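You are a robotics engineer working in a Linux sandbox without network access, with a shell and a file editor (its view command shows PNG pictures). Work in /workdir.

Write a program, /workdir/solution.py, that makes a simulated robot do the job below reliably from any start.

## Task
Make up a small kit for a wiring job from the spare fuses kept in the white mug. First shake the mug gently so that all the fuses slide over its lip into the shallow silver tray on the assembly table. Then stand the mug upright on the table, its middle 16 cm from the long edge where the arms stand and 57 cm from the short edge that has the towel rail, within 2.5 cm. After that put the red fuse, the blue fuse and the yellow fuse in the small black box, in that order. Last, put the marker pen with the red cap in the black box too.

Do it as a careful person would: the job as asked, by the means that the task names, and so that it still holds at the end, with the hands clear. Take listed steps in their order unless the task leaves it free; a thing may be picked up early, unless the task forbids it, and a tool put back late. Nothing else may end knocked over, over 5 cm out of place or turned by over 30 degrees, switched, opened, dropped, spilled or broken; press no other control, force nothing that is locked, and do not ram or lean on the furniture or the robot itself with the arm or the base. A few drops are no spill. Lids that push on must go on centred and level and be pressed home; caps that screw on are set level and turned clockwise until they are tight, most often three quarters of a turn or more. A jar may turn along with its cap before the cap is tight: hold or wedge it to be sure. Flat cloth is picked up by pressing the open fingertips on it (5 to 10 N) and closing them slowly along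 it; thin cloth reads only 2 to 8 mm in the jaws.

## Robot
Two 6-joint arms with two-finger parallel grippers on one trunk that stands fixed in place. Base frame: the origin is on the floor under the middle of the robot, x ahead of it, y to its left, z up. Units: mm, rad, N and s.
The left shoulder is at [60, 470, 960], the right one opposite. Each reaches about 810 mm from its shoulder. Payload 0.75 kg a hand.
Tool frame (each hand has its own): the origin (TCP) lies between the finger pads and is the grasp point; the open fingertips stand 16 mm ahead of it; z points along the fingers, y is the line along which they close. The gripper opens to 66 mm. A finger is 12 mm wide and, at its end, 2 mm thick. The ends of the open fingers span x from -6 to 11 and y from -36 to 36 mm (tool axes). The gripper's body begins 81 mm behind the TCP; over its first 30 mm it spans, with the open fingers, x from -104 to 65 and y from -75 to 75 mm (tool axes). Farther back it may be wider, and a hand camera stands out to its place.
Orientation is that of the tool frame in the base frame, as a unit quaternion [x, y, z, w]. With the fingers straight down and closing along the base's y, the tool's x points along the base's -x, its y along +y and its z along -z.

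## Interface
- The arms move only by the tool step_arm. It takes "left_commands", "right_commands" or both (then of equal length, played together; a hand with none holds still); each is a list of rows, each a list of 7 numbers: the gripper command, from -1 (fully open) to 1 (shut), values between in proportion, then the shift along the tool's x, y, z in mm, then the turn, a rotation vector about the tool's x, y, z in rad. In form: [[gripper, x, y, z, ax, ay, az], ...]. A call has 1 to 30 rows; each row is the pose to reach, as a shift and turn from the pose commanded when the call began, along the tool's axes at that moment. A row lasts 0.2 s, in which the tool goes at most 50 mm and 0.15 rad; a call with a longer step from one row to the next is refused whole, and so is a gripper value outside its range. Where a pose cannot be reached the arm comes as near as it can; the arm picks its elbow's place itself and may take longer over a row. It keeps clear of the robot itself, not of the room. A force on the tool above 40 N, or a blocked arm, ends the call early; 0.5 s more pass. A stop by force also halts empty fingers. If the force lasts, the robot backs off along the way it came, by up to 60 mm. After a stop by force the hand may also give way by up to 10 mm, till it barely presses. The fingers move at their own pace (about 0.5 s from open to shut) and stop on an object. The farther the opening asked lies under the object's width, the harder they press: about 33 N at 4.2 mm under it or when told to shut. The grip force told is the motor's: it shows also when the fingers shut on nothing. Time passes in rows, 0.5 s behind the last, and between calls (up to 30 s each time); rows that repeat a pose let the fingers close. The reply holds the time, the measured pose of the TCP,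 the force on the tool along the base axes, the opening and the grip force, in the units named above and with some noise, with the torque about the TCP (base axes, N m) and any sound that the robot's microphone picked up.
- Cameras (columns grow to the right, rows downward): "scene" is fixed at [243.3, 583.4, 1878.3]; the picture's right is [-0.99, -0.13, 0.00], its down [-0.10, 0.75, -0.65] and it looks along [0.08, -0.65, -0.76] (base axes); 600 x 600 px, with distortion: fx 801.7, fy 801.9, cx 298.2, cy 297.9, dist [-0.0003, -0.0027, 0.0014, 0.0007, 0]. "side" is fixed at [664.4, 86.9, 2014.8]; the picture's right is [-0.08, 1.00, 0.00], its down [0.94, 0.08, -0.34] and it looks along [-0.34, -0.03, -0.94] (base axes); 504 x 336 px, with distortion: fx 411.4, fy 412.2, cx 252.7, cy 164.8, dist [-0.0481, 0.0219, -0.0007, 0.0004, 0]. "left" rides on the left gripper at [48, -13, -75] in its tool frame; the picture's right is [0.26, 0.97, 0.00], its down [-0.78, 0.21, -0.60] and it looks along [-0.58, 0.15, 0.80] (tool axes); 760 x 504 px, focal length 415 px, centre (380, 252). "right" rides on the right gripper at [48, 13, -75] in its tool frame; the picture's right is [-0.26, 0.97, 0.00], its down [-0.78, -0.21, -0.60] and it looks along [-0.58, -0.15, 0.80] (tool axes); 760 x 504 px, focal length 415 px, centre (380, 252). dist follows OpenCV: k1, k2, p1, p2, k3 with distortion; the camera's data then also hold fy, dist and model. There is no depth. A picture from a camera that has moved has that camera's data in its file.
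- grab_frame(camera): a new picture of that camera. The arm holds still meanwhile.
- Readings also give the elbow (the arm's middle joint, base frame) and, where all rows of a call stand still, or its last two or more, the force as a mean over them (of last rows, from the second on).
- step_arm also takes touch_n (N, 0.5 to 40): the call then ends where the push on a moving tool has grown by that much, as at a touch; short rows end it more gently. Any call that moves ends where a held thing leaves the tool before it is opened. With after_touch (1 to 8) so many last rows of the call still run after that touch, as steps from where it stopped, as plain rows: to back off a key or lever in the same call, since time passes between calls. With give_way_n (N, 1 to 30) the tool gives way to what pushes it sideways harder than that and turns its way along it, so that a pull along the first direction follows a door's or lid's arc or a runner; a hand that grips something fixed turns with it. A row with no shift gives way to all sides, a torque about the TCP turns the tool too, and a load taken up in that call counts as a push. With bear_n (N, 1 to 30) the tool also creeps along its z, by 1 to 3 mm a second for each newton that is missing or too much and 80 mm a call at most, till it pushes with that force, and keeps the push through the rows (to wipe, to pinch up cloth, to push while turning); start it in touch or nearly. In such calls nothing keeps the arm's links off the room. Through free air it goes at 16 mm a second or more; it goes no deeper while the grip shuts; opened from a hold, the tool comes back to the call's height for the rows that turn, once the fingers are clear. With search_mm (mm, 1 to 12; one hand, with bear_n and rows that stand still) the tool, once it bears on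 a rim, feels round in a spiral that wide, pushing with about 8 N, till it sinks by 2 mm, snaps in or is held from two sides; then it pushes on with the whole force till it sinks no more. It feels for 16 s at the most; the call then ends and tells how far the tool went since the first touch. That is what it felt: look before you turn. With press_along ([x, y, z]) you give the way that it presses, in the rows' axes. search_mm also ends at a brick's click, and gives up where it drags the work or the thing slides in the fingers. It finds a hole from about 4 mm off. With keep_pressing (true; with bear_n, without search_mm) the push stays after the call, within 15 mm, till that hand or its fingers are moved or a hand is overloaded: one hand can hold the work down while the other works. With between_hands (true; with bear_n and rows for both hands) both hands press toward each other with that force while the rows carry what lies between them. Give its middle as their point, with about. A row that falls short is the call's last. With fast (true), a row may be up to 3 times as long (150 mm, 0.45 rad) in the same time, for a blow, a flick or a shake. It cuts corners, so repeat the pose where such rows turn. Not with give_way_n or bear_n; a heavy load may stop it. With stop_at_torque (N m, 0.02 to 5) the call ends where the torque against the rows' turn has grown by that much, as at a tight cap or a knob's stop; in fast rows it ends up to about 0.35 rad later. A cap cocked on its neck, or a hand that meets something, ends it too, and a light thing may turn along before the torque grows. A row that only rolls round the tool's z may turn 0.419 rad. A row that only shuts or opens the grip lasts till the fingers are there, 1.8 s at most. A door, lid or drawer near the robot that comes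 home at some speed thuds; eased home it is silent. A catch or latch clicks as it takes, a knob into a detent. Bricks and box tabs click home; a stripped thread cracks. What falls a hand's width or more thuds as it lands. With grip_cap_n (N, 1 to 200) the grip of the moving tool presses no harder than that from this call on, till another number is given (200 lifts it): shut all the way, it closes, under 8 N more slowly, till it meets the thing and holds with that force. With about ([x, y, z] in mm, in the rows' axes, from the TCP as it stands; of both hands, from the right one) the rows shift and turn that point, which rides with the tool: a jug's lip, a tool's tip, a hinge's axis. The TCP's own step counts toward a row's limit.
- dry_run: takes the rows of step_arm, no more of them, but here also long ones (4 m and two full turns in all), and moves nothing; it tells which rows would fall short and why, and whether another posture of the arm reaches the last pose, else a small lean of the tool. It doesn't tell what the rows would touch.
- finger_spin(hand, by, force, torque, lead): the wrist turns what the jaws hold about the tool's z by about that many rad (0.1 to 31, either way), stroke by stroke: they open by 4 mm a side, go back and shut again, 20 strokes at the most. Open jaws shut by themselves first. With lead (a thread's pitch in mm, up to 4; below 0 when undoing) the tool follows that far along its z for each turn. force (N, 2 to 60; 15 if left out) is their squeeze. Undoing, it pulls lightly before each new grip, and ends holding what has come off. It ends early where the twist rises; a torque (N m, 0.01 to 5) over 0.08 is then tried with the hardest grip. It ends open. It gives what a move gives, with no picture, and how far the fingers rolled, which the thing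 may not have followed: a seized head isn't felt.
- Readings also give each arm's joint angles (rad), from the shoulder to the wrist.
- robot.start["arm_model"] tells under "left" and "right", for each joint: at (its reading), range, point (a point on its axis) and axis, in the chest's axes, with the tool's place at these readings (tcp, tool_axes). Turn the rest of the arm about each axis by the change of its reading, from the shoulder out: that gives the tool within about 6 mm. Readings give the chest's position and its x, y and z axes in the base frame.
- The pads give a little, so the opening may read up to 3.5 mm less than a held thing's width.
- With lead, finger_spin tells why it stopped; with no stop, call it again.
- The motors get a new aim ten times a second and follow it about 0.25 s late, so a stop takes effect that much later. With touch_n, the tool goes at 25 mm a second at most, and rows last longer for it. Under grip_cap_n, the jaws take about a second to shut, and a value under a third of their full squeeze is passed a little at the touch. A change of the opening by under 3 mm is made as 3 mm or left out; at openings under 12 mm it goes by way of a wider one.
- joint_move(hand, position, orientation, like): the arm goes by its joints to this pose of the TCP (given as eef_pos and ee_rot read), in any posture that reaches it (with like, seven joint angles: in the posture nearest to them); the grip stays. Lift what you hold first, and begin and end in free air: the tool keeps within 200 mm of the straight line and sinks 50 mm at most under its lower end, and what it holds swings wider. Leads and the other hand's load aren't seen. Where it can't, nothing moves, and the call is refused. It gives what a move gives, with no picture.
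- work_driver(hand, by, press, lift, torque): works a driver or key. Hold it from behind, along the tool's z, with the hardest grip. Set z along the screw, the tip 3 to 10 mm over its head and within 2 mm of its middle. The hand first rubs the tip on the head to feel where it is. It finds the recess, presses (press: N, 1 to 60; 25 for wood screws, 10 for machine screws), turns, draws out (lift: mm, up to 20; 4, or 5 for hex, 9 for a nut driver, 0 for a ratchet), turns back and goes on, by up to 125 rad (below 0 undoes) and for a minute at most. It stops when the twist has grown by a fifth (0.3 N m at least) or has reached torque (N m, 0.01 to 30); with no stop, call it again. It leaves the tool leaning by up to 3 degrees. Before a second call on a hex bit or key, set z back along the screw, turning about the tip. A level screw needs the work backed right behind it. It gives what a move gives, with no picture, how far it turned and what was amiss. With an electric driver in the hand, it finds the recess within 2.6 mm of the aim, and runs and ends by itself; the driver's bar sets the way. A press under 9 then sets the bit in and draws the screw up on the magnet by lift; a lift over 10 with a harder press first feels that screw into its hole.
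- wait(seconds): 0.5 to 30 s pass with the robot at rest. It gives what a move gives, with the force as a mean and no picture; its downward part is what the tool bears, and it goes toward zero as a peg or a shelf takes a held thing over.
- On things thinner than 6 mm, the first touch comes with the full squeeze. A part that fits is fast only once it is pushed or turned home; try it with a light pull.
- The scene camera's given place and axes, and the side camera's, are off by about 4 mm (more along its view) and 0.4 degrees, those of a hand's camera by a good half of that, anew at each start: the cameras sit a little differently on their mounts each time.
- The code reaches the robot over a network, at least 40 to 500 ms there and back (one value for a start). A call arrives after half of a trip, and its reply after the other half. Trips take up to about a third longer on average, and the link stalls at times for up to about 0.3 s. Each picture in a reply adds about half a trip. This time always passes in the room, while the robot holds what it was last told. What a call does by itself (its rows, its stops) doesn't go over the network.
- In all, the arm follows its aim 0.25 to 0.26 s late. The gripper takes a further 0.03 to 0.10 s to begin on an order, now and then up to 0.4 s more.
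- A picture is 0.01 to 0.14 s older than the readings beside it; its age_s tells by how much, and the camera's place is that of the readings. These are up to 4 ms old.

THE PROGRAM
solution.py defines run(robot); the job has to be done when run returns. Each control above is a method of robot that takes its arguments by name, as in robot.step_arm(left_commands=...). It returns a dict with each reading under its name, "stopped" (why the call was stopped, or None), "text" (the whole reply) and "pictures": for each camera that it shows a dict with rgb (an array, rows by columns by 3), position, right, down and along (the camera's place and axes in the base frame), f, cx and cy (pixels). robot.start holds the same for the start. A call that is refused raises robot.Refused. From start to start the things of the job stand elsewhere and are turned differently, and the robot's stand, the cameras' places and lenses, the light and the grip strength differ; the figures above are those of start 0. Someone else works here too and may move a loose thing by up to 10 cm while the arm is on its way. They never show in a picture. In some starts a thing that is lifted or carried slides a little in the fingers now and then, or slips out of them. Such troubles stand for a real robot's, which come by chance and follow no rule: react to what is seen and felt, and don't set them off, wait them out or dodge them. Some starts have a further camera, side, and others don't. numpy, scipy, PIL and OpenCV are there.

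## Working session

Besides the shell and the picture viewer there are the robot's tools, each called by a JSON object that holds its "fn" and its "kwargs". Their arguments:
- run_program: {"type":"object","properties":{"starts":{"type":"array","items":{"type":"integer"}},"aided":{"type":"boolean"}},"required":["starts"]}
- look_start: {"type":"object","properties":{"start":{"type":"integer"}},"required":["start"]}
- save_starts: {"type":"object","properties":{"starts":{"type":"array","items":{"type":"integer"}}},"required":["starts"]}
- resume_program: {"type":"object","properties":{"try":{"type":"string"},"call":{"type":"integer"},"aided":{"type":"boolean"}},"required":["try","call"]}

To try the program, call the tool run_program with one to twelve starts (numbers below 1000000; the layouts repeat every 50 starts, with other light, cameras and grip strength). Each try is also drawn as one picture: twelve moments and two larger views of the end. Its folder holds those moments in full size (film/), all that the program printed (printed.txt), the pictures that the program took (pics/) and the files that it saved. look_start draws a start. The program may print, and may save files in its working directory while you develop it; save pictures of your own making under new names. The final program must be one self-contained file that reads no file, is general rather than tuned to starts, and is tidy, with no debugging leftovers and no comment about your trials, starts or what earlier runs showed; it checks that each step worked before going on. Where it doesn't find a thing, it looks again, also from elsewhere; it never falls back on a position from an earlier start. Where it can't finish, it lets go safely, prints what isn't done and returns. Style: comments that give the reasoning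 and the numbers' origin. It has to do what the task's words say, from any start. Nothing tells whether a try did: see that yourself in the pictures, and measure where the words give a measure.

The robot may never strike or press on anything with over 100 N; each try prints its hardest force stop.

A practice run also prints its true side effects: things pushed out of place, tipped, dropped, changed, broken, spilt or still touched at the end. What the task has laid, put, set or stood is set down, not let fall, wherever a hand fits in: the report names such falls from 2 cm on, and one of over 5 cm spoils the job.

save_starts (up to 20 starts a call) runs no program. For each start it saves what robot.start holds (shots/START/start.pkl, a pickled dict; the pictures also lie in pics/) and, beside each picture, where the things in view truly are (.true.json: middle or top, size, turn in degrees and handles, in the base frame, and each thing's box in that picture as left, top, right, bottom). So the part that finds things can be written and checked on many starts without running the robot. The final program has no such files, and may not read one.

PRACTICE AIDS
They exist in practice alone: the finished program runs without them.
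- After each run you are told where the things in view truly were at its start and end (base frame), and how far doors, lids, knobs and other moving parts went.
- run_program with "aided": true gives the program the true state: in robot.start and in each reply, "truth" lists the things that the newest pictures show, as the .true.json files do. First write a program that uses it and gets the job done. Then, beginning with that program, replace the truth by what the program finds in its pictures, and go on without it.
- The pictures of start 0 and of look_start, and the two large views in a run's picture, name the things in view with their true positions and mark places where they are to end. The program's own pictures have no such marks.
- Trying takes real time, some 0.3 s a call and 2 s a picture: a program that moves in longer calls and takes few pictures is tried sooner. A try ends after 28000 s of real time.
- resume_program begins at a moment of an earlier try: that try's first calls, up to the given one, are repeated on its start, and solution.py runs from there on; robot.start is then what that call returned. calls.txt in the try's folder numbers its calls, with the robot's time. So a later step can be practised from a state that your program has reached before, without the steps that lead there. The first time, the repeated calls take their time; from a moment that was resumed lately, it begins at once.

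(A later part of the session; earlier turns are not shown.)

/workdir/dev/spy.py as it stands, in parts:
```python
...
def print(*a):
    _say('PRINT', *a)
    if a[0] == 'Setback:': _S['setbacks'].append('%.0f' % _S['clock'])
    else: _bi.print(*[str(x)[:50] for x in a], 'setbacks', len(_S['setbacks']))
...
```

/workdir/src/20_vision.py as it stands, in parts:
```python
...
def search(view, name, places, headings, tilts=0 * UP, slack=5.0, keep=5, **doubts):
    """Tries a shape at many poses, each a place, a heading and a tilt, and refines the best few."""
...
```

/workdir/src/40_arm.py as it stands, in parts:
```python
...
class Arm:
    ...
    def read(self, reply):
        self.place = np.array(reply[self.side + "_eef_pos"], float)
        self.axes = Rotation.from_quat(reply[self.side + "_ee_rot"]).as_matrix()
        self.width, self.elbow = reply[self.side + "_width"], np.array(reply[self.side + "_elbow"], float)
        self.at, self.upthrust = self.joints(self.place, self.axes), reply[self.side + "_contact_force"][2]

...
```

```bash
cd /workdir && ls runs/044_start1009; sed -n 1,140p runs/044_start1009/log.txt | cut -c1-230
```

```text
calls.txt
f001.jpg
f002.jpg
f003.jpg
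f004.jpg
f005.jpg
f006.jpg
f007.jpg
f008.jpg
f009.jpg
f010.jpg
f011.jpg
f012.jpg
f013.jpg
f014.jpg
f015.jpg
f016.jpg
f017.jpg
f018.jpg
f019.jpg
f020.jpg
f021.jpg
f022.jpg
f023.jpg
f024.jpg
f025.jpg
f026.jpg
f027.jpg
f028.jpg
f029.jpg
f030.jpg
f031.jpg
f032.jpg
f033.jpg
f034.jpg
f035.jpg
f036.jpg
f037.jpg
f038.jpg
f039.jpg
f040.jpg
f041.jpg
f042.jpg
f043.jpg
f044.jpg
f045.jpg
f046.jpg
f047.jpg
f048.jpg
f049.jpg
f050.jpg
f051.jpg
f052.jpg
f053.jpg
f054.jpg
f055.jpg
f056.jpg
f057.jpg
f058.jpg
f059.jpg
f060.jpg
f061.jpg
f062.jpg
f063.jpg
f064.jpg
f065.jpg
f066.jpg
f067.jpg
f068.jpg
f069.jpg
f070.jpg
f071.jpg
f072.jpg
f073.jpg
f074.jpg
f075.jpg
f076.jpg
f077.jpg
f078.jpg
f079.jpg
f080.jpg
f081.jpg
f082.jpg
f083.jpg
f084.jpg
f085.jpg
f086.jpg
f087.jpg
f088.jpg
f089.jpg
f090.jpg
f091.jpg
f092.jpg
f093.jpg
f094.jpg
f095.jpg
f096.jpg
f097.jpg
f098.jpg
f099.jpg
f100.jpg
f101.jpg
f102.jpg
f103.jpg
f104.jpg
f105.jpg
f106.jpg
f107.jpg
f108.jpg
f109.jpg
f110.jpg
f111.jpg
f112.jpg
f113.jpg
f114.jpg
f115.jpg
f116.jpg
f117.jpg
f118.jpg
f119.jpg
f120.jpg
f121.jpg
f122.jpg
f123.jpg
f124.jpg
f125.jpg
f126.jpg
f127.jpg
f128.jpg
f129.jpg
f130.jpg
f131.jpg
f132.jpg
f133.jpg
f134.jpg
f135.jpg
f136.jpg
f137.jpg
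f138.jpg
f139.jpg
f140.jpg
f141.jpg
f142.jpg
f143.jpg
f144.jpg
f145.jpg
f146.jpg
f147.jpg
f148.jpg
f149.jpg
f150.jpg
f151.jpg
f152.jpg
f153.jpg
f154.jpg
f155.jpg
f156.jpg
f157.jpg
f158.jpg
f159.jpg
f160.jpg
f161.jpg
f162.jpg
f163.jpg
f164.jpg
f165.jpg
f166.jpg
f167.jpg
f168.jpg
f169.jpg
f170.jpg
f171.jpg
f172.jpg
f173.jpg
f174.jpg
f175.jpg
f176.jpg
f177.jpg
f178.jpg
f179.jpg
f180.jpg
f181.jpg
f182.jpg
f183.jpg
f184.jpg
f185.jpg
f186.jpg
f187.jpg
f188.jpg
f189.jpg
f190.jpg
f191.jpg
f192.jpg
f193.jpg
f194.jpg
f195.jpg
f196.jpg
f197.jpg
f198.jpg
f199.jpg
f200.jpg
f201.jpg
f202.jpg
f203.jpg
f204.jpg
f205.jpg
f206.jpg
f207.jpg
f208.jpg
f209.jpg
f210.jpg
f211.jpg
f212.jpg
f213.jpg
f214.jpg
f215.jpg
f216.jpg
f217.jpg
f218.jpg
f219.jpg
f220.jpg
f221.jpg
f222.jpg
f223.jpg
f224.jpg
f225.jpg
f226.jpg
f227.jpg
f228.jpg
f229.jpg
f230.jpg
f231.jpg
film
film.png
fits.pkl
log.txt
pics
printed.txt
solution.py
   0.0  get_bearings 
   2.7   .1 l 10 [ 300.5  470.7 1155.9] F [12. -1. 10.] w 65.9 0.0 J [-33 159 190]  
   2.7   .2 PIC scene
   2.7   .3 PIC side
   2.7   survey mug tray box pen
   2.7    .4 PIC scene
   2.7       #1 search mug [380.8 185.  920. ] h 178 tilt [0. 0.] q 0.77 seen 0.84 ERR [-0.2  5.   0.5] yaw -1.9 ttilt 0 0.7s
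   2.7       #2 search tray [404.3 -33.6 920. ] h 100 tilt [0. 0.] q 0.90 seen 0.75 ERR [0.3 6.4 0. ] yaw -0.1 ttilt 0 0.3s
   2.7       #3 search box [ 280.4 -271.6  920. ] h 21 tilt [0. 0.] q 0.82 seen 0.87 ERR [0.4 7.4 0.5] yaw 0.7 ttilt 0 0.4s
   2.7       #4 search pen [273.6 -37.8 929. ] h 272 tilt [0. 0.] q 0.91 seen 1.00 ERR [2.6 6.2 0. ] yaw -0.8 ttilt 0 0.6s
   8.1   .5 l 5 [ 198.5  562.5 1158.7] F [9. 4. 8.] w 65.9 0.0 J [-56 175 197]  
   8.1   .6 PIC left
   8.1      #5 search corner [200.5 748.7 921.7] h 4 tilt [0.4 0.2] q 0.80 seen 0.83 ERR [-19.5  -1.3   1.7] yaw 3.6 ttilt 0 0.4s
  11.4   .7 l 8 [207.2 716.3 989.5] F [1. 1. 6.] w 65.9 0.0 J [-21 203 131]  
  11.4   .8 PIC left
  11.4      #6 refine corner [214.4 746.5 919.8] h 2 tilt [-0.9  0.4] q 0.84 seen 0.55 ERR [-5.6 -3.5 -0.2] yaw 2.4 ttilt 0 0.2s
  11.4  get_bearings = True 
  11.4  pour 
  11.4   mug_shift 
  11.4    survey mug tray
  15.2     .9 l 11 [ 300.6  472.5 1163. ] F [ 1.  1. -8.] w 65.9 0.1 J [-35 158 189]  
  15.2     .10 PIC scene
  15.2        #7 search mug [381.1 184.8 920. ] h 178 tilt [0. 0.] q 0.76 seen 0.84 ERR [0.1 4.8 0.5] yaw -2.1 ttilt 0 1.3s
  15.2        #8 search tray [404.  -33.5 920. ] h 100 tilt [0. 0.] q 0.91 seen 0.75 ERR [0.  6.5 0. ] yaw 0.0 ttilt 0 0.4s
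  15.2   mug_shift = [-0.3  0.3  0. ] 
  15.2   .11 PIC scene
  15.2   take_mug [-0.3  0.3  0. ]
  15.2     handle = Plan(0.0 at [309.2 188.9 976. ] h -92 p 30 open 30) 
  15.2     pour = [] 5.1 
  15.2    mug_cost = 5.1 
  15.2     handle = Plan(0.4 at [309.  185.5 976. ] h 88 p 30 open 30) 
  15.2     pour = [] 24.7 
  15.2    mug_cost = 25.4 
  15.2    locate left mug
  15.2     viewpoint = Plan(0.0 at [ 291.7  243.8 1053.8] h -42 p 72 open 66) 
  20.9     .12 l 9 [ 287.7  241.1 1058.3] F [0. 0. 7.] w 65.9 0.0 J [-33 195 120]  
  20.9     .13 PIC left
  20.9        #9 search mug [385.3 188.  917. ] h 185 tilt [-0.2 -0.6] q 0.78 seen 0.90 ERR [ 4.3  8.  -2.5] yaw 4.8 ttilt 0 0.9s
  20.9    handle = Plan(0.0 at [313.4 183.7 973. ] h -85 p 30 open 30) 
  20.9    steer left mug Plan(0.0 at [313.4 183.7 973. ] h -85 p 30 open 30) 80 40
  25.6     .14 l 12 [ 307.7  267.6 1020.3] F [ 1. -1.  7.] w 65.9 0.0 J [-29 237 115]  
  27.3     .15 l 4 [ 307.7  267.7 1020. ] F [-0. -0.  4.] w 30.0 0.0 J [-29 237 115]  
  28.7     .16 l 4 [ 306.6  251.6 1013. ] F [1. 3. 7.] w 30.0 0.1 J [-27 237 109]  
  28.7     .17 PIC left
  28.7        #10 refine mug [379.3 180.2 915. ] h 188 tilt [-1.2  3.3] q 0.84 seen 0.57 ERR [-1.7  0.2 -4.5] yaw 8.4 ttilt 0 0.7s
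  32.1     .18 l 8 [302.1 204.5 990.7] F [3. 0. 5.] w 30.0 0.1 J [-22 241  85]  
  32.1     .19 PIC left
  32.1        #11 refine mug [379.4 178.1 920.1] h 187 tilt [-1.5  3.5] q 0.79 seen 0.36 ERR [-1.6 -1.9  0.6] yaw 7.5 ttilt 0 0.7s
  32.1    steer = [307.8 170.5 976.1] [] 
  35.0     .20 l 5 [304.5 197.  992.8] F [-12.   5.   0.] w 30.0 0.1 J [-20 239  84]  
  36.2     .21 l 3 [304.7 191.5 988.5] F [-11.   7.   1.] w 30.0 0.0 J [-18 238  83]  
  37.5     .22 l 3 [305.4 186.7 984.9] F [-10.   7.   0.] w 30.0 0.1 J [-16 238  82]  
  38.7     .23 l 3 [305.9 181.7 981. ] F [-10.   9.   1.] w 30.0 0.0 J [-14 238  80]  
  39.9     .24 l 3 [307.2 175.9 979.5] F [-10.   9.   1.] w 30.0 0.0 J [-13 237  78]  
  41.2     .25 l 3 [308.9 170.2 976.9] F [-11.   9.  -0.] w 30.0 0.1 J [-11 236  76]  
  41.2    press = 0.1 | off [ 1.1 -0.3  0.8]
  42.8    .26 l 4 [309.4 168.6 978.2] F [-3.  5.  2.] w 11.1 32.9 J [-11 235  76]  
  46.0    .27 l 13 [ 309.8  170.7 1026.3] F [  1.  -3. -13.] w 10.3 32.7 J [-21 225  82]  
  46.0    .28 PIC left
  46.0    check_grip left _
  46.0        #12 refine mug [378.2 181.3 968.2] h -171 tilt [-4.9  7. ] q 0.75 seen 0.22 ERR [-3.5  4.   5.7] yaw -1.0 ttilt 8 0.7s
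  46.0       LOAD mug [ 357.8  177.2 1009.1] tilt 8.5 true(last pic) {'centre': [363.0, 174.0, 1010.0], 'tilt': 8, 'yaw': -170.0}
  46.0    swing_mug left [419.4 190.1   0.1   0.    0. ] 12
  48.7     .29 l 4 [ 310.3  171.3 1037.3] F [  3.   0. -13.] w 10.3 32.8 J [-25 222  76]  
  48.7       LOAD mug [ 360.   177.9 1026.3] tilt 0.6 true(last pic) {'centre': [363.0, 174.0, 1010.0], 'tilt': 8, 'yaw': -170.0}
  48.7   take_mug = left 
  48.7      LOAD mug [ 360.   177.9 1026.3] tilt 0.6 true(last pic) {'centre': [363.0, 174.0, 1010.0], 'tilt': 8, 'yaw': -170.0}
  48.7   pour = [] 6.0 
  48.7   swing_mug left [377.9 -45.5   0.8   0.2   1.5] 12
  54.9    .30 l 26 [ 349.   -96.1 1089.3] F [-8. 16. -2.] w 8.9 33.1 J [ 36 150  35]  
  54.9      LOAD mug [ 340.3  -94.5 1038.7] tilt 83.3 true(last pic) {'centre': [363.0, 174.0, 1010.0], 'tilt': 8, 'yaw': -170.0}
  54.9   .31 PIC scene
  54.9      #13 tray_stays True seen 0.41 drop -0.02 true mug [347.0, -109.0, 1037.0] 99 read [ 340.3  -94.5 1038.7] fuses [[322.0, -117.0, 1010.0]]
  54.9   swing_mug left [382.8 -73.1   0.8   0.2   1.7] 4
  58.1    .32 l 11 [ 375.1 -104.7 1075.8] F [-10.  11.  -1.] w 8.9 32.7 J [ 47 146  50]  
  58.1      LOAD mug [ 357.3 -111.7 1028.1] tilt 97.7 true(last pic) {'centre': [347.0, -109.0, 1037.0], 'tilt': 99, 'yaw': 3.0}
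  58.1   .33 PIC scene
  58.1      #14 tray_stays True seen 0.35 drop -0.01 true mug [365.0, -125.0, 1029.0] 114 read [ 357.3 -111.7 1028.1] fuses [[406.0, -48.0, 942.0], [437.0, -72.0, 928.0], [409.0, -98.0, 928.0]]
  58.1   swing_mug left [377.9 -45.5   0.8   0.2   1.9] 4
  62.4    .34 l 16 [ 384.4  -63.4 1068.7] F [ 14. -16.  -7.] w 8.9 32.8 J [ 42 162  68]  
  62.4      LOAD mug [ 361.6  -74.8 1024.1] tilt 105.9 true(last pic) {'centre': [365.0, -125.0, 1029.0], 'tilt': 114, 'yaw': 24.0}
  62.4   .35 PIC scene
  62.4      #15 tray_stays True seen 0.25 drop 0.11 true mug [369.0, -88.0, 1026.0] 121 read [ 361.6  -74.8 1024.1] fuses [[406.0, -48.0, 938.0], [437.0, -72.0, 928.0], [409.0, -98.0, 928.0]]
  62.4   swing_mug left [382.8 -73.1   0.8   0.2   2. ] 4
  65.8    .36 l 12 [ 395.7  -81.2 1081.5] F [-11.  13.  -1.] w 8.9 32.4 J [ 49 152  73]  
  65.8      LOAD mug [ 369.3  -97.7 1040.6] tilt 114.2 true(last pic) {'centre': [369.0, -88.0, 1026.0], 'tilt': 121, 'yaw': 28.0}
  65.8   .37 PIC scene
  65.8      #16 tray_stays True seen 0.19 drop 0.02 true mug [378.0, -110.0, 1045.0] 129 read [ 369.3  -97.7 1040.6] fuses [[406.0, -48.0, 938.0], [437.0, -72.0, 928.0], [409.0, -98.0, 928.0]]
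  65.8   swing_mug left [377.9 -45.5   0.8   0.2   2.1] 4
  70.8    .38 l 20 [ 403.7  -39.4 1069. ] F [ 13. -12. -10.] w 7.8 33.0 J [ 46 168  90]  
  70.8      LOAD mug [ 373.2  -59.6 1032.9] tilt 122.3 true(last pic) {'centre': [378.0, -110.0, 1045.0], 'tilt': 129, 'yaw': 32.0}
  70.8   .39 PIC scene
  70.8      #17 tray_stays True seen 0.26 drop 0.10 true mug [395.0, -71.0, 1029.0] 121 read [ 373.2  -59.6 1032.9] fuses [[406.0, -48.0, 938.0], [437.0, -72.0, 928.0], [409.0, -98.0, 928.0]]
  70.8   swing_mug left [382.8 -73.1   0.8   0.2   2.3] 4
  74.5    .40 l 13 [ 414.6  -60.5 1075.2] F [-12.  11.   1.] w 7.8 32.6 J [ 55 157  94]  
  74.5      LOAD mug [ 381.6  -84.3 1043.9] tilt 129.8 true(last pic) {'centre': [395.0, -71.0, 1029.0], 'tilt': 121, 'yaw': 43.0}
  74.5  pour = False 
  74.5  pour 
  74.5   set_mug_down left
  74.5    swing_mug left [377.9 -45.5   0.8   0.2   1.5] 12
  77.4     .41 l 11 [ 354.   -94.9 1071.6] F [  3.  -1. -11.] w 7.8 33.2 J [ 39 150  36]  
  77.4       LOAD mug [ 343.3  -92.6 1021.4] tilt 84.2 true(last pic) {'centre': [395.0, -71.0, 1029.0], 'tilt': 121, 'yaw': 43.0}
  77.4    swing_mug left [419.4 190.1   0.1   0.    0. ] 12
  83.6     .42 l 26 [ 309.7  168.8 1041.2] F [ 0. -2.  2.] w 0.0 26.3 J [-26 221  75] stopped in row 26 (left hand): the held thing left the tool; 
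  83.6  PRINT Setback: the left arm was stopped: stopped in row 26 (left hand): the held thing left the tool; the commanded pose is now the measured one
  83.6  recover 
  85.0   .43 l 4 [ 309.7  168.8 1041.1] F [-1. -0.  1.] w 0.0 25.3 J [-26 221  75]  
  86.5   .44 r 4 [ 299.9 -470.1 1158. ] F [0. 0. 1.] w 65.9 0.0 J [-34 159 190]  
  86.5  pour 
  90.3   .45 l 16 [ 298.9  470.6 1160.6] F [ -9.  -1. -12.] w 0.0 25.7 J [-34 158 191]  
  90.3   fuses_in tray
  90.3    locate right tray
  90.3     viewpoint = Plan(2.6 at [ 369.8 -103.4 1073.1] h 82 p 84 open 66) 
  93.8     .46 r 14 [ 367.7 -104.7 1071.8] F [-13. -16.  -9.] w 65.9 0.2 J [ 36 104 164]  
  93.8     MOVED tray [404.0, -40.0, 935.0] -80.0 -> [406.0, -44.0, 935.0] -79.0 0
  93.8     .47 PIC right
  93.8        #18 search tray [409.  -48.8 919.9] h 100 tilt [-0.8  1.5] q 0.93 seen 0.71 ERR [ 3.  -4.8 -0.1] yaw -0.8 ttilt 0 0.3s
  93.8       #19 find_fuse red fuse [411.9 -48.6 948.8] h 200 tilt [22.6 73.1] q 0.93 seen 0.69 ERR [ 4.3 -1.4  7.2] yaw 43.0 ttilt 90 1.4s
  93.8       #20 find_fuse blue fuse [447.4 -78.6 929.2] h 77 tilt [2.6 1.3] q 0.96 seen 0.84 ERR [ 3.5 -3.2  1.3] yaw -0.2 ttilt 0 1.4s
  93.8       #21 find_fuse yellow fuse [ 420.8 -103.4  928. ] h 88 tilt [-0.3  1.4] q 0.95 seen 0.84 ERR [ 3.8 -2.2  0.2] yaw 0.1 ttilt 0 1.5s
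  93.8   fuses_in = red fuse blue fuse yellow fuse 
  93.8      TRUE fuses [([407.0, -52.0, 938.0], 157.0, 90), ([438.0, -74.0, 928.0], -103.0, 0), ([411.0, -101.0, 928.0], -92.0, 0)]
  93.8  pour = True 
  93.8  stand_mug 14
  93.8   mug_shift 
  93.8    survey mug tray
 102.5     .48 r 14 [ 302.6 -469.5 1160.6] F [13.  1.  8.] w 65.9 0.0 J [-33 157 191]  
 102.5     .49 PIC scene
 102.5        #22 search mug [529.4 141.6 920. ] h 270 tilt [0. 0.] q 0.52 seen 0.63 ERR [187.5  69.7   8.5] yaw 84.3 ttilt 67 1.1s
 102.5        #23 search tray [405.4 -38.1 920. ] h 101 tilt [0. 0.] q 0.85 seen 0.75 ERR [-0.6  5.9  0. ] yaw -0.2 ttilt 0 0.6s
 102.5     .50 PIC side
 102.5        #24 search mug [551.   11.7 920. ] h 115 tilt [0. 0.] q 0.57 seen 0.84 ERR [209.1 -60.2   8.5] yaw -70.5 ttilt 67 1.1s
 102.5     viewpoint = Plan(0.0 at [ 240.  -365.2 1188.7] h 22 p 90 open 66) 
 107.8     .51 r 5 [ 241.1 -365.5 1187. ] F [ 4. -1. -6.] w 65.9 0.0 J [-40 153 202]  
 107.8     .52 PIC right
 107.8        #25 search mug [ 250.9 -203.4  920.2] h 239 tilt [ 0.4 -0.4] q 0.53 seen 0.67 ERR [ -90.9 -275.3    8.7] yaw 52.8 ttilt 67 1.6s
 107.8     viewpoint = Plan(0.0 at [ 257.2 -211.5 1188.7] h 48 p 90 open 66) 
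 112.2     .53 r 6 [ 257.  -210.6 1191.5] F [ -9. -11. -15.] w 65.9 0.1 J [ -2 114 201]  
 112.2     .54 PIC right
 112.2        #26 search mug [585.3  -6.5 921.8] h 35 tilt [-0.6 -1.7] q 0.56 seen 0.91 ERR [243.4 -78.5  10.3] yaw -151.5 ttilt 67 1.3s
```

```bash
cd /workdir && cat > dev/t_width.py <<'EOF'
import re,glob,numpy as np,os
out=[]
for f in sorted(glob.glob('/workdir/runs/0[1-9]*_start*/log.txt')):
    run=f.split('/')[-2]
    L=open(f).read().split('\n')
    cur=None
    lastw=None; lasterr=None; plan=None
    for i,l in enumerate(L):
        m=re.search(r'\.(\d+) ([lr]) (\d+) \[(.*?)\] F \[(.*?)\] w (\S+) (\S+)',l)
        e=re.search(r'refine mug .*tilt \[(.*?)\] q (\S+).*ERR \[(.*?)\] yaw (\S+)',l)
        if e and cur is None: lasterr=(np.array(e[3].split(),float),float(e[4]),np.array(e[1].split(),float))
        p=re.search(r'steer (\w+) mug Plan\(.* h (\S+) p (\S+)',l)
        if p: plan=(p[1][0],int(p[2]),int(p[3]))
        if m:
            w,g=float(m[6]),float(m[7])
            if cur is None and plan and m[2]==plan[0] and g>15 and w<20:
                cur=dict(run=run,t=l.split()[0],plan=plan,err=lasterr,w=[w],g=g,dt=[],lost=False); plan=None
            elif cur is not None and m[2]==cur['plan'][0]:
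                if g<10 or w>20 or w<3:
                    cur['lost']=w<3; out.append(cur); cur=None
                elif abs(w-cur['w'][-1])>0.25: cur['w'].append(w)
        t=re.search(r'tray_stays .* true mug \[(.*?)\] (\d+) read \[(.*?)\]',l)
        if t and cur is not None:
            r=[x for x in L[i-3:i] if 'LOAD mug' in x]
            if r: cur['dt'].append(int(t[2])-round(float(re.search(r'tilt (\S+) true',r[-1])[1])))
print(len(out))
import pickle; pickle.dump(out,open('/tmp/widths.pkl','wb'))
for o in out:
    if o['lost'] or min(o['w'])<9.4 or max(o['w'])-min(o['w'])>1.2 or (o['dt'] and max(map(abs,o['dt']))>9):
        print(o['run'],o['t'],o['plan'],'err',o['err'] and (o['err'][0],o['err'][1]),'g',o['g'],'w',o['w'],'dt',o['dt'],'LOST' if o['lost'] else '')
EOF
python dev/t_width.py
```

```text
205
014_start2 66.4 ('l', -91, 30) err (array([-5.4, -6.8,  0.8]), 3.6) g 28.4 w [14.8, 9.7] dt [] 
015_start17 49.4 ('l', -90, 30) err (array([4.5, 4.5, 7.2]), 0.2) g 21.0 w [11.8, 9.6, 8.9, 8.5] dt [] LOST
015_start3 49.3 ('l', -88, 30) err (array([ 0.7, -0.1,  3.6]), 0.6) g 33.1 w [11.2, 10.5, 10.2, 9.9, 10.2] dt [] 
015_start34 97.2 ('l', -85, 30) err (array([-3.7, -6.7, -1.4]), 11.6) g 26.8 w [10.2, 9.8, 9.5, 9.2, 8.2] dt [] LOST
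015_start4 44.1 ('l', -91, 30) err (array([-2.8, -2.2,  3. ]), 3.1) g 23.7 w [11.2, 9.4, 9.1, 8.8, 9.1, 8.8, 9.1, 8.8, 9.1, 8.8, 9.1, 8.8, 9.1, 8.8, 9.1, 8.8, 8.1] dt [] 
017_start17 51.5 ('l', -89, 30) err (array([4.3, 5.3, 5.8]), 4.9) g 20.6 w [12.2, 10.7, 10.4, 11.5] dt [4, 4, 4, 4, 3] 
017_start8 54.1 ('l', -88, 30) err (array([-1.7, -3.9,  4.4]), 6.9) g 26.4 w [10.8, 9.4, 9.1] dt [2, 2, 2, 2, 2] 
018_start17 53.2 ('l', -90, 30) err (array([4.8, 5.2, 5.7]), 3.8) g 21.1 w [12.6, 10.4, 10.7, 11.1, 11.5, 10.7] dt [1, 1, 1, 1, 0] 
018_start28 880.0 ('l', -75, 30) err (array([8.1, 8.8, 7. ]), 8.4) g 30.5 w [10.8, 9.4, 9.8, 10.1, 10.5, 10.8, 12.2] dt [] 
018_start8 55.5 ('l', -88, 30) err (array([-1.6, -3.1,  3.8]), 2.5) g 25.8 w [11.3, 9.4, 9.1, 9.6] dt [5, 5, 5, 5, 4] 
019_start11 46.8 ('l', -90, 30) err (array([-2. , -3.2,  4.7]), 1.9) g 20.9 w [11.7, 10.7, 10.1] dt [3, 4, 4, 4, 4] 
019_start12 43.4 ('l', -87, 30) err (array([7.2, 9.8, 7.3]), 2.6) g 30.2 w [13.2, 10.1] dt [5, 4, 5, 4, 4] 
019_start13 49.4 ('l', -89, 30) err (array([1.5, 3.8, 3.8]), 2.1) g 33.1 w [11.8, 10.3, 9.8] dt [2, 2, 3, 2, 2] 
019_start34 54.7 ('l', -86, 30) err (array([-4.1, -5.4, -2.8]), 4.3) g 27.2 w [12.2, 10.0, 9.5, 9.8, 9.5] dt [2] 
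019_start34 260.2 ('l', -39, 46) err (array([-1.3,  0. , -3.2]), 2.1) g 27.0 w [9.0] dt [] LOST
019_start34 305.2 ('l', -3, 30) err (array([ 1.5, -0.9,  5.1]), 5.4) g 27.4 w [11.5, 10.5, 10.0] dt [-1, -2, -2, -2, -2] 
019_start38 48.8 ('l', -89, 30) err (array([-3.2, -1.5,  1.3]), 3.5) g 32.9 w [10.8, 9.6, 9.3, 9.6] dt [3, 2, 2, 2, 2] 
026_start16 50.5 ('l', -92, 30) err (array([11.4,  3.4, 18.3]), -3.8) g 22.0 w [9.9, 9.5, 9.2, 9.5, 9.2, 9.5] dt [-4, -5, -5, -5, -4] 
026_start18 51.9 ('r', -269, 30) err (array([ 3.9, -4.8,  9. ]), 2.9) g 29.1 w [12.5, 10.6, 10.2, 9.9] dt [-1, -1, -2, 0, -1] 
026_start23 45.8 ('l', -94, 30) err (array([-25.5,  -6.3,  -4.1]), -4.5) g 19.7 w [9.8, 9.0, 8.7, 9.0, 8.7] dt [7, 6, 7, 6, 6] 
026_start24 53.1 ('l', -87, 30) err (array([2.1, 5.1, 5.2]), 3.7) g 25.0 w [12.4, 10.4, 10.8, 10.4] dt [1, 1, 1, 0, 0] 
026_start25 44.2 ('r', -269, 30) err (array([-2.9,  1.1,  1.9]), 4.0) g 21.1 w [12.0, 10.1, 10.4] dt [4, 4, 4, 4, 3] 
026_start26 45.8 ('l', -89, 30) err (array([-9. , -4.6, -0.7]), 8.4) g 32.9 w [10.6, 9.0, 9.6, 9.1] dt [3, 3, 4, 3, 3] 
026_start27 44.8 ('l', -90, 30) err (array([-0.8, -2.4,  6.9]), -3.8) g 29.3 w [13.2, 10.5, 10.0, 9.7] dt [1, 2, 2, 2, 2] 
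026_start40 44.8 ('l', -91, 30) err (array([ 8.1,  1.5, 17.1]), -4.0) g 29.8 w [9.6, 9.3] dt [-2, -2, -3, -2, -2] 
026_start40 158.0 ('l', -84, 30) err (array([ 7.2,  2.7, 15.8]), -0.7) g 29.9 w [9.6, 9.3, 9.6, 9.3] dt [] 
026_start84 50.2 ('l', -88, 30) err (array([-4.7, -5.7, -1.8]), 8.3) g 33.2 w [10.4, 9.4, 8.8] dt [4, 4, 3, 3, 3] 
027_start24 52.5 ('l', -86, 30) err (array([2. , 4.7, 5.7]), 0.5) g 25.1 w [12.4, 10.4, 10.8, 11.2, 10.4] dt [3, 3, 3, 3, 3] 
027_start29 54.1 ('r', 88, 30) err (array([ 11.5, -11.2,  13.6]), -2.9) g 28.8 w [11.7, 10.1, 10.6, 9.9] dt [1, 0, 1, 1, 0] 
027_start29 196.4 ('r', 82, 38) err (array([ 4.6, -7.5, 15.3]), 0.1) g 27.7 w [9.2, 8.5] dt [2, -2, -3, -6, -8] 
027_start33 43.8 ('l', -91, 30) err (array([4.9, 3.2, 8.2]), -3.1) g 33.1 w [11.8, 10.0] dt [-1, -2, -2, -2, -2] 
027_start77 44.7 ('l', -92, 30) err (array([-0.1, -2.9,  8.3]), -2.5) g 20.7 w [12.2, 10.6, 9.9, 10.6] dt [4, 4, 5, 4, 5] 
027_start84 48.5 ('l', -89, 30) err (array([-5.5, -5.6, -2. ]), 10.9) g 32.5 w [10.4, 9.9, 9.6, 9.1] dt [2, 2, 2, 2, 2] 
028_start36 52.7 ('l', -86, 30) err (array([-2.3,  4.6, -2.1]), -3.3) g 33.0 w [12.8, 9.9] dt [6, 6, 6, 5, 6] 
028_start41 182.5 ('l', -69, 30) err (array([-7.7, -4.1, -3.7]), 2.1) g 24.8 w [11.2, 9.9, 10.2, 9.9, 10.2, 9.9] dt [] 
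028_start44 198.3 ('l', -85, 46) err (array([ 4.5,  6.6, 11.1]), 9.4) g 25.8 w [0.0] dt [] LOST
028_start44 245.4 ('l', -55, 46) err (array([0.6, 9.8, 6.4]), 8.3) g 33.4 w [9.4, 8.2, 8.6, 8.2, 7.8] dt [2, -2, -4, -5, -4] 
028_start48 46.6 ('l', -87, 30) err (array([-1.5,  1.4,  0.3]), -4.1) g 29.0 w [12.1, 10.1, 10.6, 11.0] dt [6, 6, 6, 5, 6] 
028_start48 164.5 ('l', -86, 30) err (array([-1. , -0.1,  1.1]), 0.9) g 28.9 w [11.2, 10.3, 9.0, 10.6, 11.0] dt [10, 10, 10, 10, 10] 
028_start49 53.7 ('r', 88, 30) err (array([ 2.3, -3.9,  0.1]), -5.2) g 21.0 w [11.5, 10.1, 8.7, 8.4, 8.7] dt [-1, -1, -2, -1, -2] 
028_start52 61.6 ('l', -87, 30) err (array([-7. , -5. , -0.3]), 4.1) g 22.0 w [11.0, 9.9, 9.5] dt [3] 
030_start36 49.4 ('l', -86, 30) err (array([-2. ,  3.7, -1.4]), -3.3) g 33.5 w [12.0, 10.1] dt [6, 5, 6, 5, 6] 
030_start36 160.5 ('l', -87, 30) err (array([-2.6,  3. , -1.2]), -2.5) g 33.0 w [12.4, 10.1, 11.5, 11.8] dt [] 
030_start36 223.7 ('l', -84, 30) err (array([-2.2,  3.8, -1.2]), -0.8) g 32.2 w [12.6, 10.1, 10.7, 11.1, 10.1] dt [] 
030_start36 288.5 ('l', -79, 30) err (array([-3.4,  5.3, -1.2]), -2.3) g 32.6 w [13.2, 9.9, 9.4, 10.1, 10.9, 10.5] dt [] 
030_start36 350.8 ('l', -85, 30) err (array([-2.9,  4. , -0.7]), -4.6) g 33.1 w [12.6, 9.4, 9.7, 9.4] dt [] 
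030_start36 415.7 ('l', -84, 30) err (array([-2.7,  3.7, -2. ]), -5.6) g 33.3 w [12.6, 9.4, 9.7, 9.2] dt [] 
030_start36 480.3 ('l', -88, 30) err (array([-2.5,  3.4, -1.7]), -1.3) g 32.8 w [12.2, 9.9, 10.3, 10.9, 10.3] dt [] 
030_start44 56.2 ('l', -85, 30) err (array([12.7,  9.5, 17.3]), 6.5) g 33.5 w [10.1, 9.8, 9.4, 10.5, 10.9] dt [1, 0, 1, 1, 1] 
030_start49 48.4 ('r', 87, 30) err (array([ 1. , -5. , -3.5]), -0.1) g 20.7 w [12.9, 10.4, 10.1, 10.4] dt [-2, -3, -3, -4, -4] 
030_start53 50.8 ('l', -87, 30) err (array([ 1.7, -0.8,  3.9]), 8.0) g 28.5 w [11.3, 10.6, 10.1, 11.0, 10.6] dt [3, 3, 3, 3, 3] 
030_start54 49.4 ('l', -89, 30) err (array([-1.8, -2.9,  4.1]), 1.0) g 24.2 w [11.9, 10.6, 10.2, 10.6] dt [2, 3, 2, 3, 2] 
030_start55 54.0 ('l', -90, 30) err (array([-0.9,  1.2,  3.9]), -2.1) g 33.2 w [12.0, 9.8, 9.5, 9.8, 10.8, 10.0] dt [7, 4, 3, 2, 1] 
030_start57 55.4 ('l', -87, 30) err (array([-3.2,  2.2, -0.9]), -0.4) g 26.2 w [12.1, 10.3, 10.6, 11.0, 10.6] dt [4, 4, 4, 4, 4] 
030_start58 43.2 ('l', -90, 30) err (array([-1. , -3.1,  4.6]), 1.0) g 30.6 w [12.2, 10.7, 10.3] dt [1, 1, 0, 1, 1] 
030_start60 231.8 ('l', -42, 46) err (array([ 6. ,  6.9, -1.9]), 4.9) g 24.8 w [0.0] dt [] LOST
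030_start60 285.0 ('l', -19, 30) err (array([5.5, 8.1, 2. ]), 4.1) g 32.8 w [12.1, 10.0, 9.7] dt [2, 1, 1, 2, 1] 
030_start61 46.5 ('l', -91, 30) err (array([-1.3, -3.9,  3.1]), 5.2) g 21.9 w [12.5, 10.1, 9.6, 9.9, 9.6, 10.4, 11.3] dt [22, 21, 20, 20, 19] 
031_start117 53.3 ('l', -91, 30) err (array([3.7, 5.1, 6.4]), -3.1) g 33.0 w [12.5, 10.3] dt [6, 5, 7, 6, 6] 
031_start127 48.0 ('l', -90, 30) err (array([ 0.3, -3.8,  6.5]), 4.2) g 33.3 w [11.8, 10.6, 10.1, 9.8, 10.1] dt [0, 0, 0, 0, 0] 
031_start127 161.5 ('l', -89, 30) err (array([-2.9, -2.1,  6.7]), 6.1) g 32.7 w [10.8, 9.1] dt [] 
031_start138 48.9 ('l', -89, 30) err (array([-1.2, -2.4,  1.5]), 5.0) g 22.8 w [12.0, 10.4] dt [3, 2, 2, 2, 2] 
031_start139 44.3 ('r', 86, 30) err (array([ 12.9, -12.3,  12.2]), -2.8) g 21.7 w [11.6, 10.2, 9.9, 9.6, 9.9, 10.2, 10.6] dt [-3, -3, -3, -2, -1] 
031_start36 47.6 ('l', -85, 30) err (array([-2.3,  4.9, -2.9]), 2.4) g 32.3 w [13.0, 10.1, 9.7, 11.1] dt [13, 13, 13, 12, 13] 
031_start36 157.6 ('l', -95, 30) err (array([-0.8,  1.8,  0.7]), -4.6) g 32.9 w [11.8, 9.9] dt [] 
031_start49 47.6 ('l', -87, 30) err (array([-10.2, -11.6,  -0.5]), 1.6) g 20.5 w [10.9, 9.0, 8.7] dt [2, 3, 2, 2, 3] 
032_start117 52.8 ('l', -90, 30) err (array([4.3, 4.8, 6.3]), -1.7) g 32.9 w [12.5, 10.3, 9.1, 9.5, 9.1] dt [7, 7, 7, 7, 6] 
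032_start138 47.0 ('l', -91, 30) err (array([-2.4, -1.6,  1.3]), -0.6) g 22.4 w [12.6, 10.4] dt [4, 4, 4, 4, 3] 
032_start141 42.7 ('l', -92, 30) err (array([-6.9, -5.2, -4.3]), 2.8) g 33.2 w [10.2, 9.6, 8.9, 8.6] dt [2, 2, 1, 1, 1] 
032_start141 155.4 ('l', -82, 30) err (array([-8. , -4.4, -5.8]), 4.1) g 32.7 w [11.2, 10.2, 9.9, 10.2] dt [] 
032_start143 46.8 ('l', -89, 30) err (array([6.2, 6. , 9.4]), 1.1) g 26.5 w [11.2, 9.9] dt [4, 3, 3, 4, 4] 
032_start144 46.0 ('l', -86, 30) err (array([14. ,  8.7, 17.7]), 4.2) g 22.8 w [10.7, 9.4] dt [-7, -7, -7, -7, -7] 
032_start152 49.2 ('l', -90, 30) err (array([-6.5, -6.1,  0.8]), 1.0) g 33.2 w [11.6, 10.3, 10.0, 9.7, 10.0, 10.8, 10.5] dt [4, 3, 3, 3, 2] 
032_start158 45.3 ('l', -89, 30) err (array([-0.3, -2.8,  4.2]), 0.3) g 23.8 w [12.5, 10.5] dt [5, 5, 4, 4, 4] 
032_start161 47.9 ('l', -91, 30) err (array([-3.1, -2.3,  4.7]), -0.7) g 27.2 w [11.8, 10.6, 9.9] dt [3, 3, 3, 3, 3] 
032_start167 50.7 ('l', -89, 30) err (array([3.8, 3.5, 8.4]), -1.1) g 32.3 w [11.4, 10.2, 9.3, 9.0, 8.7, 9.0, 8.7] dt [4, 3, 4, 4, 3] 
032_start184 46.3 ('l', -96, 30) err (array([-5.5, -4.5, -3. ]), 1.3) g 29.8 w [10.9, 10.1, 9.8, 9.5, 10.1, 10.4, 10.9, 9.5] dt [4, 3, 4, 4, 3] 
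033_start102 43.8 ('l', -87, 30) err (array([-6.5, -6.8,  2.2]), 2.7) g 27.9 w [11.5, 10.6, 10.2, 9.9, 10.2] dt [2, 3, 2, 2, 2] 
033_start103 41.4 ('l', -87, 30) err (array([ 0.9, -0.4,  3.1]), 5.8) g 32.1 w [11.6, 10.3, 10.0, 10.6] dt [1, 1, 1, 1, 1] 
033_start104 57.8 ('l', -89, 30) err (array([-2.4, -2.8,  2.9]), 3.2) g 30.2 w [12.0, 10.1, 9.8, 10.1] dt [3, 2, 2, 2, 1] 
033_start106 46.9 ('l', -92, 30) err (array([-1.9, -5.3,  2.5]), 1.5) g 33.3 w [11.4, 9.2, 9.9] dt [5, 4, 5, 5, 5] 
033_start107 41.2 ('l', -88, 30) err (array([-2.7, -1.3,  0.9]), 1.7) g 19.9 w [11.6, 10.4, 10.0, 10.9, 10.2] dt [5, 5, 5, 5, 5] 
033_start143 45.1 ('l', -89, 30) err (array([5.4, 7.7, 8.6]), 2.2) g 27.4 w [11.4, 10.3] dt [] LOST
033_start177 48.0 ('l', -92, 30) err (array([-0.3, -1.6,  6.8]), 1.5) g 32.0 w [11.3, 10.5, 10.1, 10.5, 10.1] dt [-1, -2, -2, -2, -2] 
034_start143 43.7 ('l', -88, 30) err (array([6. , 7.1, 8.3]), 3.2) g 27.4 w [11.9, 10.3, 9.9, 10.6, 10.1] dt [2, 2, 2, 2, 1] 
034_start205 45.3 ('l', -90, 30) err (array([0.8, 1.2, 3.6]), -1.5) g 33.2 w [13.0, 10.4] dt [4, 3, 3, 3, 3] 
034_start205 159.9 ('l', -66, 30) err (array([1.2, 1.6, 4.5]), 0.3) g 32.7 w [12.0, 10.2] dt [2, 2, 2, 2, 1] 
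034_start209 47.2 ('l', -85, 30) err (array([-4. , -1.6,  0.2]), 5.0) g 24.1 w [11.2, 10.8, 10.1, 9.7, 10.1, 11.5] dt [17, 16, 15, 14, 12] 
034_start210 47.0 ('l', -85, 30) err (array([ 1.2, -2.1,  4.9]), 7.8) g 33.1 w [11.9, 10.8, 10.5, 10.1, 9.8, 10.1] dt [-1, -1, -2, -2, -2] 
034_start212 45.1 ('l', -87, 30) err (array([ 8.1, 10.1,  7.7]), 3.5) g 32.3 w [13.7, 10.1, 9.7] dt [-1, -1, -1, -1, -1] 
034_start213 42.6 ('l', -89, 30) err (array([0.8, 4.8, 2.9]), 0.7) g 33.1 w [12.5, 10.6, 10.3] dt [0, 0, 0, 0, 0] 
034_start214 49.6 ('l', -86, 30) err (array([-1.9,  1.5, -2.1]), 5.2) g 33.1 w [11.3, 10.5, 9.9, 10.4, 9.9] dt [7, 6, 6, 5, 4] 
034_start215 47.4 ('l', -85, 30) err (array([5.5, 6.5, 9.6]), 4.4) g 32.9 w [11.3, 10.4, 10.1, 10.4, 9.9] dt [2, 1, 2, 2, 2] 
034_start216 53.0 ('l', -93, 30) err (array([11.1, 25.8, 25.6]), 3.4) g 26.1 w [0.0] dt [] LOST
034_start216 207.8 ('l', -83, 30) err (array([10.8,  6.2, 16.7]), -0.2) g 32.9 w [11.3, 9.6, 8.2, 7.9, 7.4] dt [-1, -2, -1, -2, -1] 
035_start219 48.4 ('l', -83, 30) err (array([3. , 9.9, 2.1]), 2.6) g 33.5 w [12.9, 10.1] dt [-1, -1, -1, -2, -2] 
035_start221 50.1 ('l', -91, 30) err (array([-2.9,  0.7,  0.3]), 0.3) g 22.8 w [11.9, 10.4, 10.1, 10.4] dt [3, 3, 3, 2, 3] 
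035_start223 48.1 ('l', -91, 30) err (array([-17.9, -17.6,  -7.9]), -1.0) g 29.9 w [10.8, 10.5, 10.1, 9.8, 10.1, 9.8, 10.1, 9.8] dt [11, 11, 11, 11, 11] 
035_start224 41.3 ('l', -88, 30) err (array([2.2, 4.5, 6. ]), 1.4) g 26.1 w [12.2, 10.1, 10.8, 11.3, 10.6] dt [3, 2, 2, 2, 2] 
035_start225 47.7 ('r', -268, 30) err (array([-2.6,  2.1,  1.7]), 0.2) g 28.2 w [11.9, 10.2, 9.9] dt [5, 5, 4, 5, 4] 
035_start226 46.6 ('l', -90, 30) err (array([-8. , -6.3, -3.5]), 5.6) g 29.7 w [10.3, 8.8, 9.7, 9.4] dt [6, 5, 5, 4, 4] 
035_start230 51.6 ('l', -90, 30) err (array([-1.5,  0.6,  1.9]), 0.8) g 33.5 w [11.2, 10.3, 9.9] dt [1, 1, 1, 0, 1] 
037_start232 45.9 ('l', -85, 30) err (array([0.3, 3.9, 2.9]), 2.2) g 33.2 w [11.6, 10.3, 10.0, 10.3] dt [0, 1, 0, 1, 0] 
037_start233 49.0 ('l', -87, 30) err (array([2.9, 4.8, 7.1]), 1.3) g 33.1 w [12.1, 10.5, 10.2, 9.6, 9.3, 9.6] dt [-1, -1, -1, -1, -4] 
037_start235 49.5 ('l', -98, 30) err (array([-6.2, -3.5, -1.6]), -6.7) g 32.1 w [12.5, 10.1, 11.3, 11.7] dt [7, 7, 7, 8, 8] 
037_start236 51.0 ('l', -89, 30) err (array([-2.8,  3.3, -0.8]), 2.8) g 20.7 w [12.6, 10.4, 10.9] dt [4, 4, 4, 3, 3] 
037_start236 179.3 ('l', -78, 30) err (array([-3.5,  3.3,  1.3]), 1.9) g 20.8 w [12.2, 10.2] dt [1, 1, 1, 1, 1] 
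037_start237 51.5 ('l', -89, 30) err (array([-10.4,  -7.5,  -4.5]), 7.2) g 28.4 w [11.5, 9.3, 9.0, 9.3] dt [6, 6, 5, 6, 5] 
037_start267 43.7 ('l', -89, 30) err (array([4.2, 4.3, 8.2]), -3.4) g 30.8 w [11.1, 9.8, 10.2, 9.8] dt [2, 1, 2, 2, 1] 
037_start284 48.6 ('l', -88, 30) err (array([-6.5, -5.4, -3.3]), 1.5) g 33.2 w [10.9, 10.2, 9.9, 9.5, 10.5, 9.9, 9.5] dt [6, 6, 6, 6, 6] 
040_start1000 58.0 ('r', -269, 30) err (array([-8.7,  8.6, -2. ]), 1.7) g 30.0 w [11.5, 10.2, 9.9] dt [4, 3, 3, 2, 3] 
044_start1009 42.8 ('l', -85, 30) err (array([-1.6, -1.9,  0.6]), 7.5) g 32.9 w [11.1, 10.3, 8.9, 7.8] dt [16, 16, 15, 15, -1] LOST
044_start1012 50.5 ('l', -91, 30) err (array([8.1, 8.3, 8.4]), 1.9) g 32.9 w [12.2, 10.2, 9.2, 9.5, 10.0, 9.5, 9.2] dt [5, 5, 4, 5, 5] 
044_start1013 46.0 ('l', -89, 30) err (array([3.5, 4.6, 3.5]), 1.3) g 28.1 w [12.5, 10.3] dt [2, 1, 2, 1, 1] 
044_start1015 42.4 ('l', -86, 30) err (array([ 6. ,  6.2, 10.4]), 2.2) g 28.6 w [11.8, 10.2] dt [-2, -2, -2, -1, -2] 
044_start1017 42.6 ('l', -88, 30) err (array([2.9, 4. , 8.6]), -0.2) g 24.5 w [11.3, 10.1, 9.8, 10.1] dt [-2, -2, -2, -3, -3] 
044_start1019 57.0 ('l', -84, 30) err (array([3.1, 9.8, 2.4]), 2.0) g 33.1 w [12.2, 10.1, 10.5, 10.1] dt [5, 5, 6, 5, 5] 
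```

```bash
cd /workdir && cat src/30_model.py; grep -n "mug" src/20_vision.py src/10_geometry.py; ls runs/044_start1009/pics | head -20; cat runs/044_start1009/printed.txt
```

```text
# ------------------------------------------------------------- what the hand must keep clear of


def walls(size):
    """The four walls of a tray, thickened outward so that no finger slips through unnoticed."""
    outs = [flat(quarter * np.pi / 2) for quarter in range(4)]
    return [Solid(out * (size / 2 - WALL + 4) + size / 2 * UP, np.where(abs(out) > 0.5, 4, size / 2), 5, 10)
            for out in outs]


SIZES = {"tray": TRAY_SIZE, "box": BOX_SIZE}
PARTS = {
    **{name: [Solid(0 * UP, FUSE_BODY / 2 - 0.5, 3, 5), Solid((0, 16, 0), (11.5, BLADE / 2, 3.5), 3, 5)]
       for name in FUSES},
    "tray": walls(TRAY_SIZE),
    "box": walls(BOX_SIZE),
    "mug": [Solid(UP * MUG_HEIGHT / 2, UP * MUG_HEIGHT / 2, 18, 30, MUG_RADIUS),
            Solid((58, 0, 48), (19, 7, 37), 18, 30)],
    "pen": [Solid(0 * UP, PEN_SIZE / 2, 16, 20)],    # a knock may roll it off the table
    # The table, a little sunk since fingertips may touch it, and the other tools and parts, which
    # stand from 290 mm behind its edge on and are up to 150 mm tall.
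    "edge": [Solid((0, 0, -110), (2000, 2000, 100), 5, 20), Solid((590, 0, 50), (300, 2000, 100), 10, 4)],
}


def pose_of(name, fit):
    """The pose that a fit stands for. The round pen's roll about its own axis means nothing."""
    if name == "pen":
        along = fit.axes[:, 0]
        return fit.place, rot(heading_of(along) * UP) @ rot([0, -np.arcsin(along[2]), 0])
    return fit.place, fit.axes if name in FUSES else rot(fit.heading * UP)


def apparent_pose(tcp, fit):
    """A standing thing's pose with the lean that the hand's tilt error lends it."""
    return tcp + rot(fit.tilt) @ (fit.place - tcp), fit.axes


def fit_of(place, axes):
    tilt = np.cross(UP, axes[:, 2])
    tilt *= np.arctan2(length(tilt), axes[2, 2]) / (length(tilt) + 1e-9)
    return Fit(place, heading_of(rot(-tilt) @ axes[:, 0]), tilt)


def room_in(name, fit):
    """The space over the floor of the tray or the box, 100 mm high."""
    return Solid(fit.place + (FLOOR + 50) * UP, np.r_[SIZES[name][:2] / 2 - WALL, 50], axes=rot(fit.heading * UP))


def hide_walls(view, name, fit):
    """Covers those walls of the tray or the box that stand between the camera and its floor."""
    size = SIZES[name]
    for quarter in range(4):
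        out, along = flat(quarter * np.pi / 2), flat((quarter + 1) * np.pi / 2)
        corners = grid(abs(out) @ size / 2 - [0, WALL], np.array([-1, 1]) * (abs(along) @ size / 2), (0, size[2]))
        frame = rot(fit.heading * UP) @ np.c_[out, along, UP]
        if (view.eye - fit.place) @ frame[:, 0] > corners[:, 0].min():
            view.cover(fit.place + corners @ frame.T, 3)


def hand_points(opening, spare):
    """Points on the fingers, their rail, the wrist, and the housing on the hand's back, which is
    made larger by `spare` (tool frame)."""
    return np.vstack([finger_corners(opening, (0, 5, 10, 16, 23, 31, 42, 50, 58, 72)).reshape(-1, 3),
                      grid((-30, 33), range(-75, 76, 25), (-72, -105)), grid((-35, 35), (-35, 35), (-150, -200)),
                      grid(np.linspace(-104 - spare, -46, 4), (-25, 0, 25), (-88 + spare / 2, -130))])


def hand_solids(place, axes):
    """A hand as something for the other one to keep well away from."""
    return [Solid(place + axes @ middle, half, 45, 30, 0, axes)
            for middle, half in (((0, 0, -28), (25, 50, 44)), ((-20, 0, -140), (85, 75, 68)))]


def solids_of(name, place, axes):
    return [part._replace(middle=place + axes @ part.middle, axes=axes) for part in PARTS[name]]


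def crowding(solids, points, places, axes, room=0.0, radius=0.0):
    """Cost of having balls of this radius at these points, for each pose; `room` widens all margins."""
    points = np.float32(places[:, None] + points @ np.swapaxes(axes, -1, -2))
    cost = np.zeros(len(places))
    for solid in solids:
        cost += solid.weight * np.maximum(1 - (gap(solid, points).min(axis=1) - radius) / (solid.margin + room), 0) ** 2
    return cost
src/20_vision.py:93:    "mug": np.vstack([ring(39.5, 95), ring(35.3, 94.5, weight=0.5), ring(38, 2, outward=True),
src/10_geometry.py:16:# Centre line of the mug's handle, which defines the mug's +x.
src/10_geometry.py:82:    if name == "mug":
000_left.json
000_left.png
000_right.json
000_right.png
000_scene.json
000_scene.png
000_side.json
000_side.png
002_scene.json
002_scene.png
003_side.json
003_side.png
004_scene.json
004_scene.png
006_left.json
006_left.png
009_left.json
009_left.png
011_scene.json
011_scene.png
Not done: stand the mug at its place; put the red  setbacks 31
RESULT mug axis [ -38.1 -108. ] cpu 378 FUSES OUTSIDE [[407.0, -52.0, 938.0], [438.0, -74.0, 928.0], [41 setbacks 31
```

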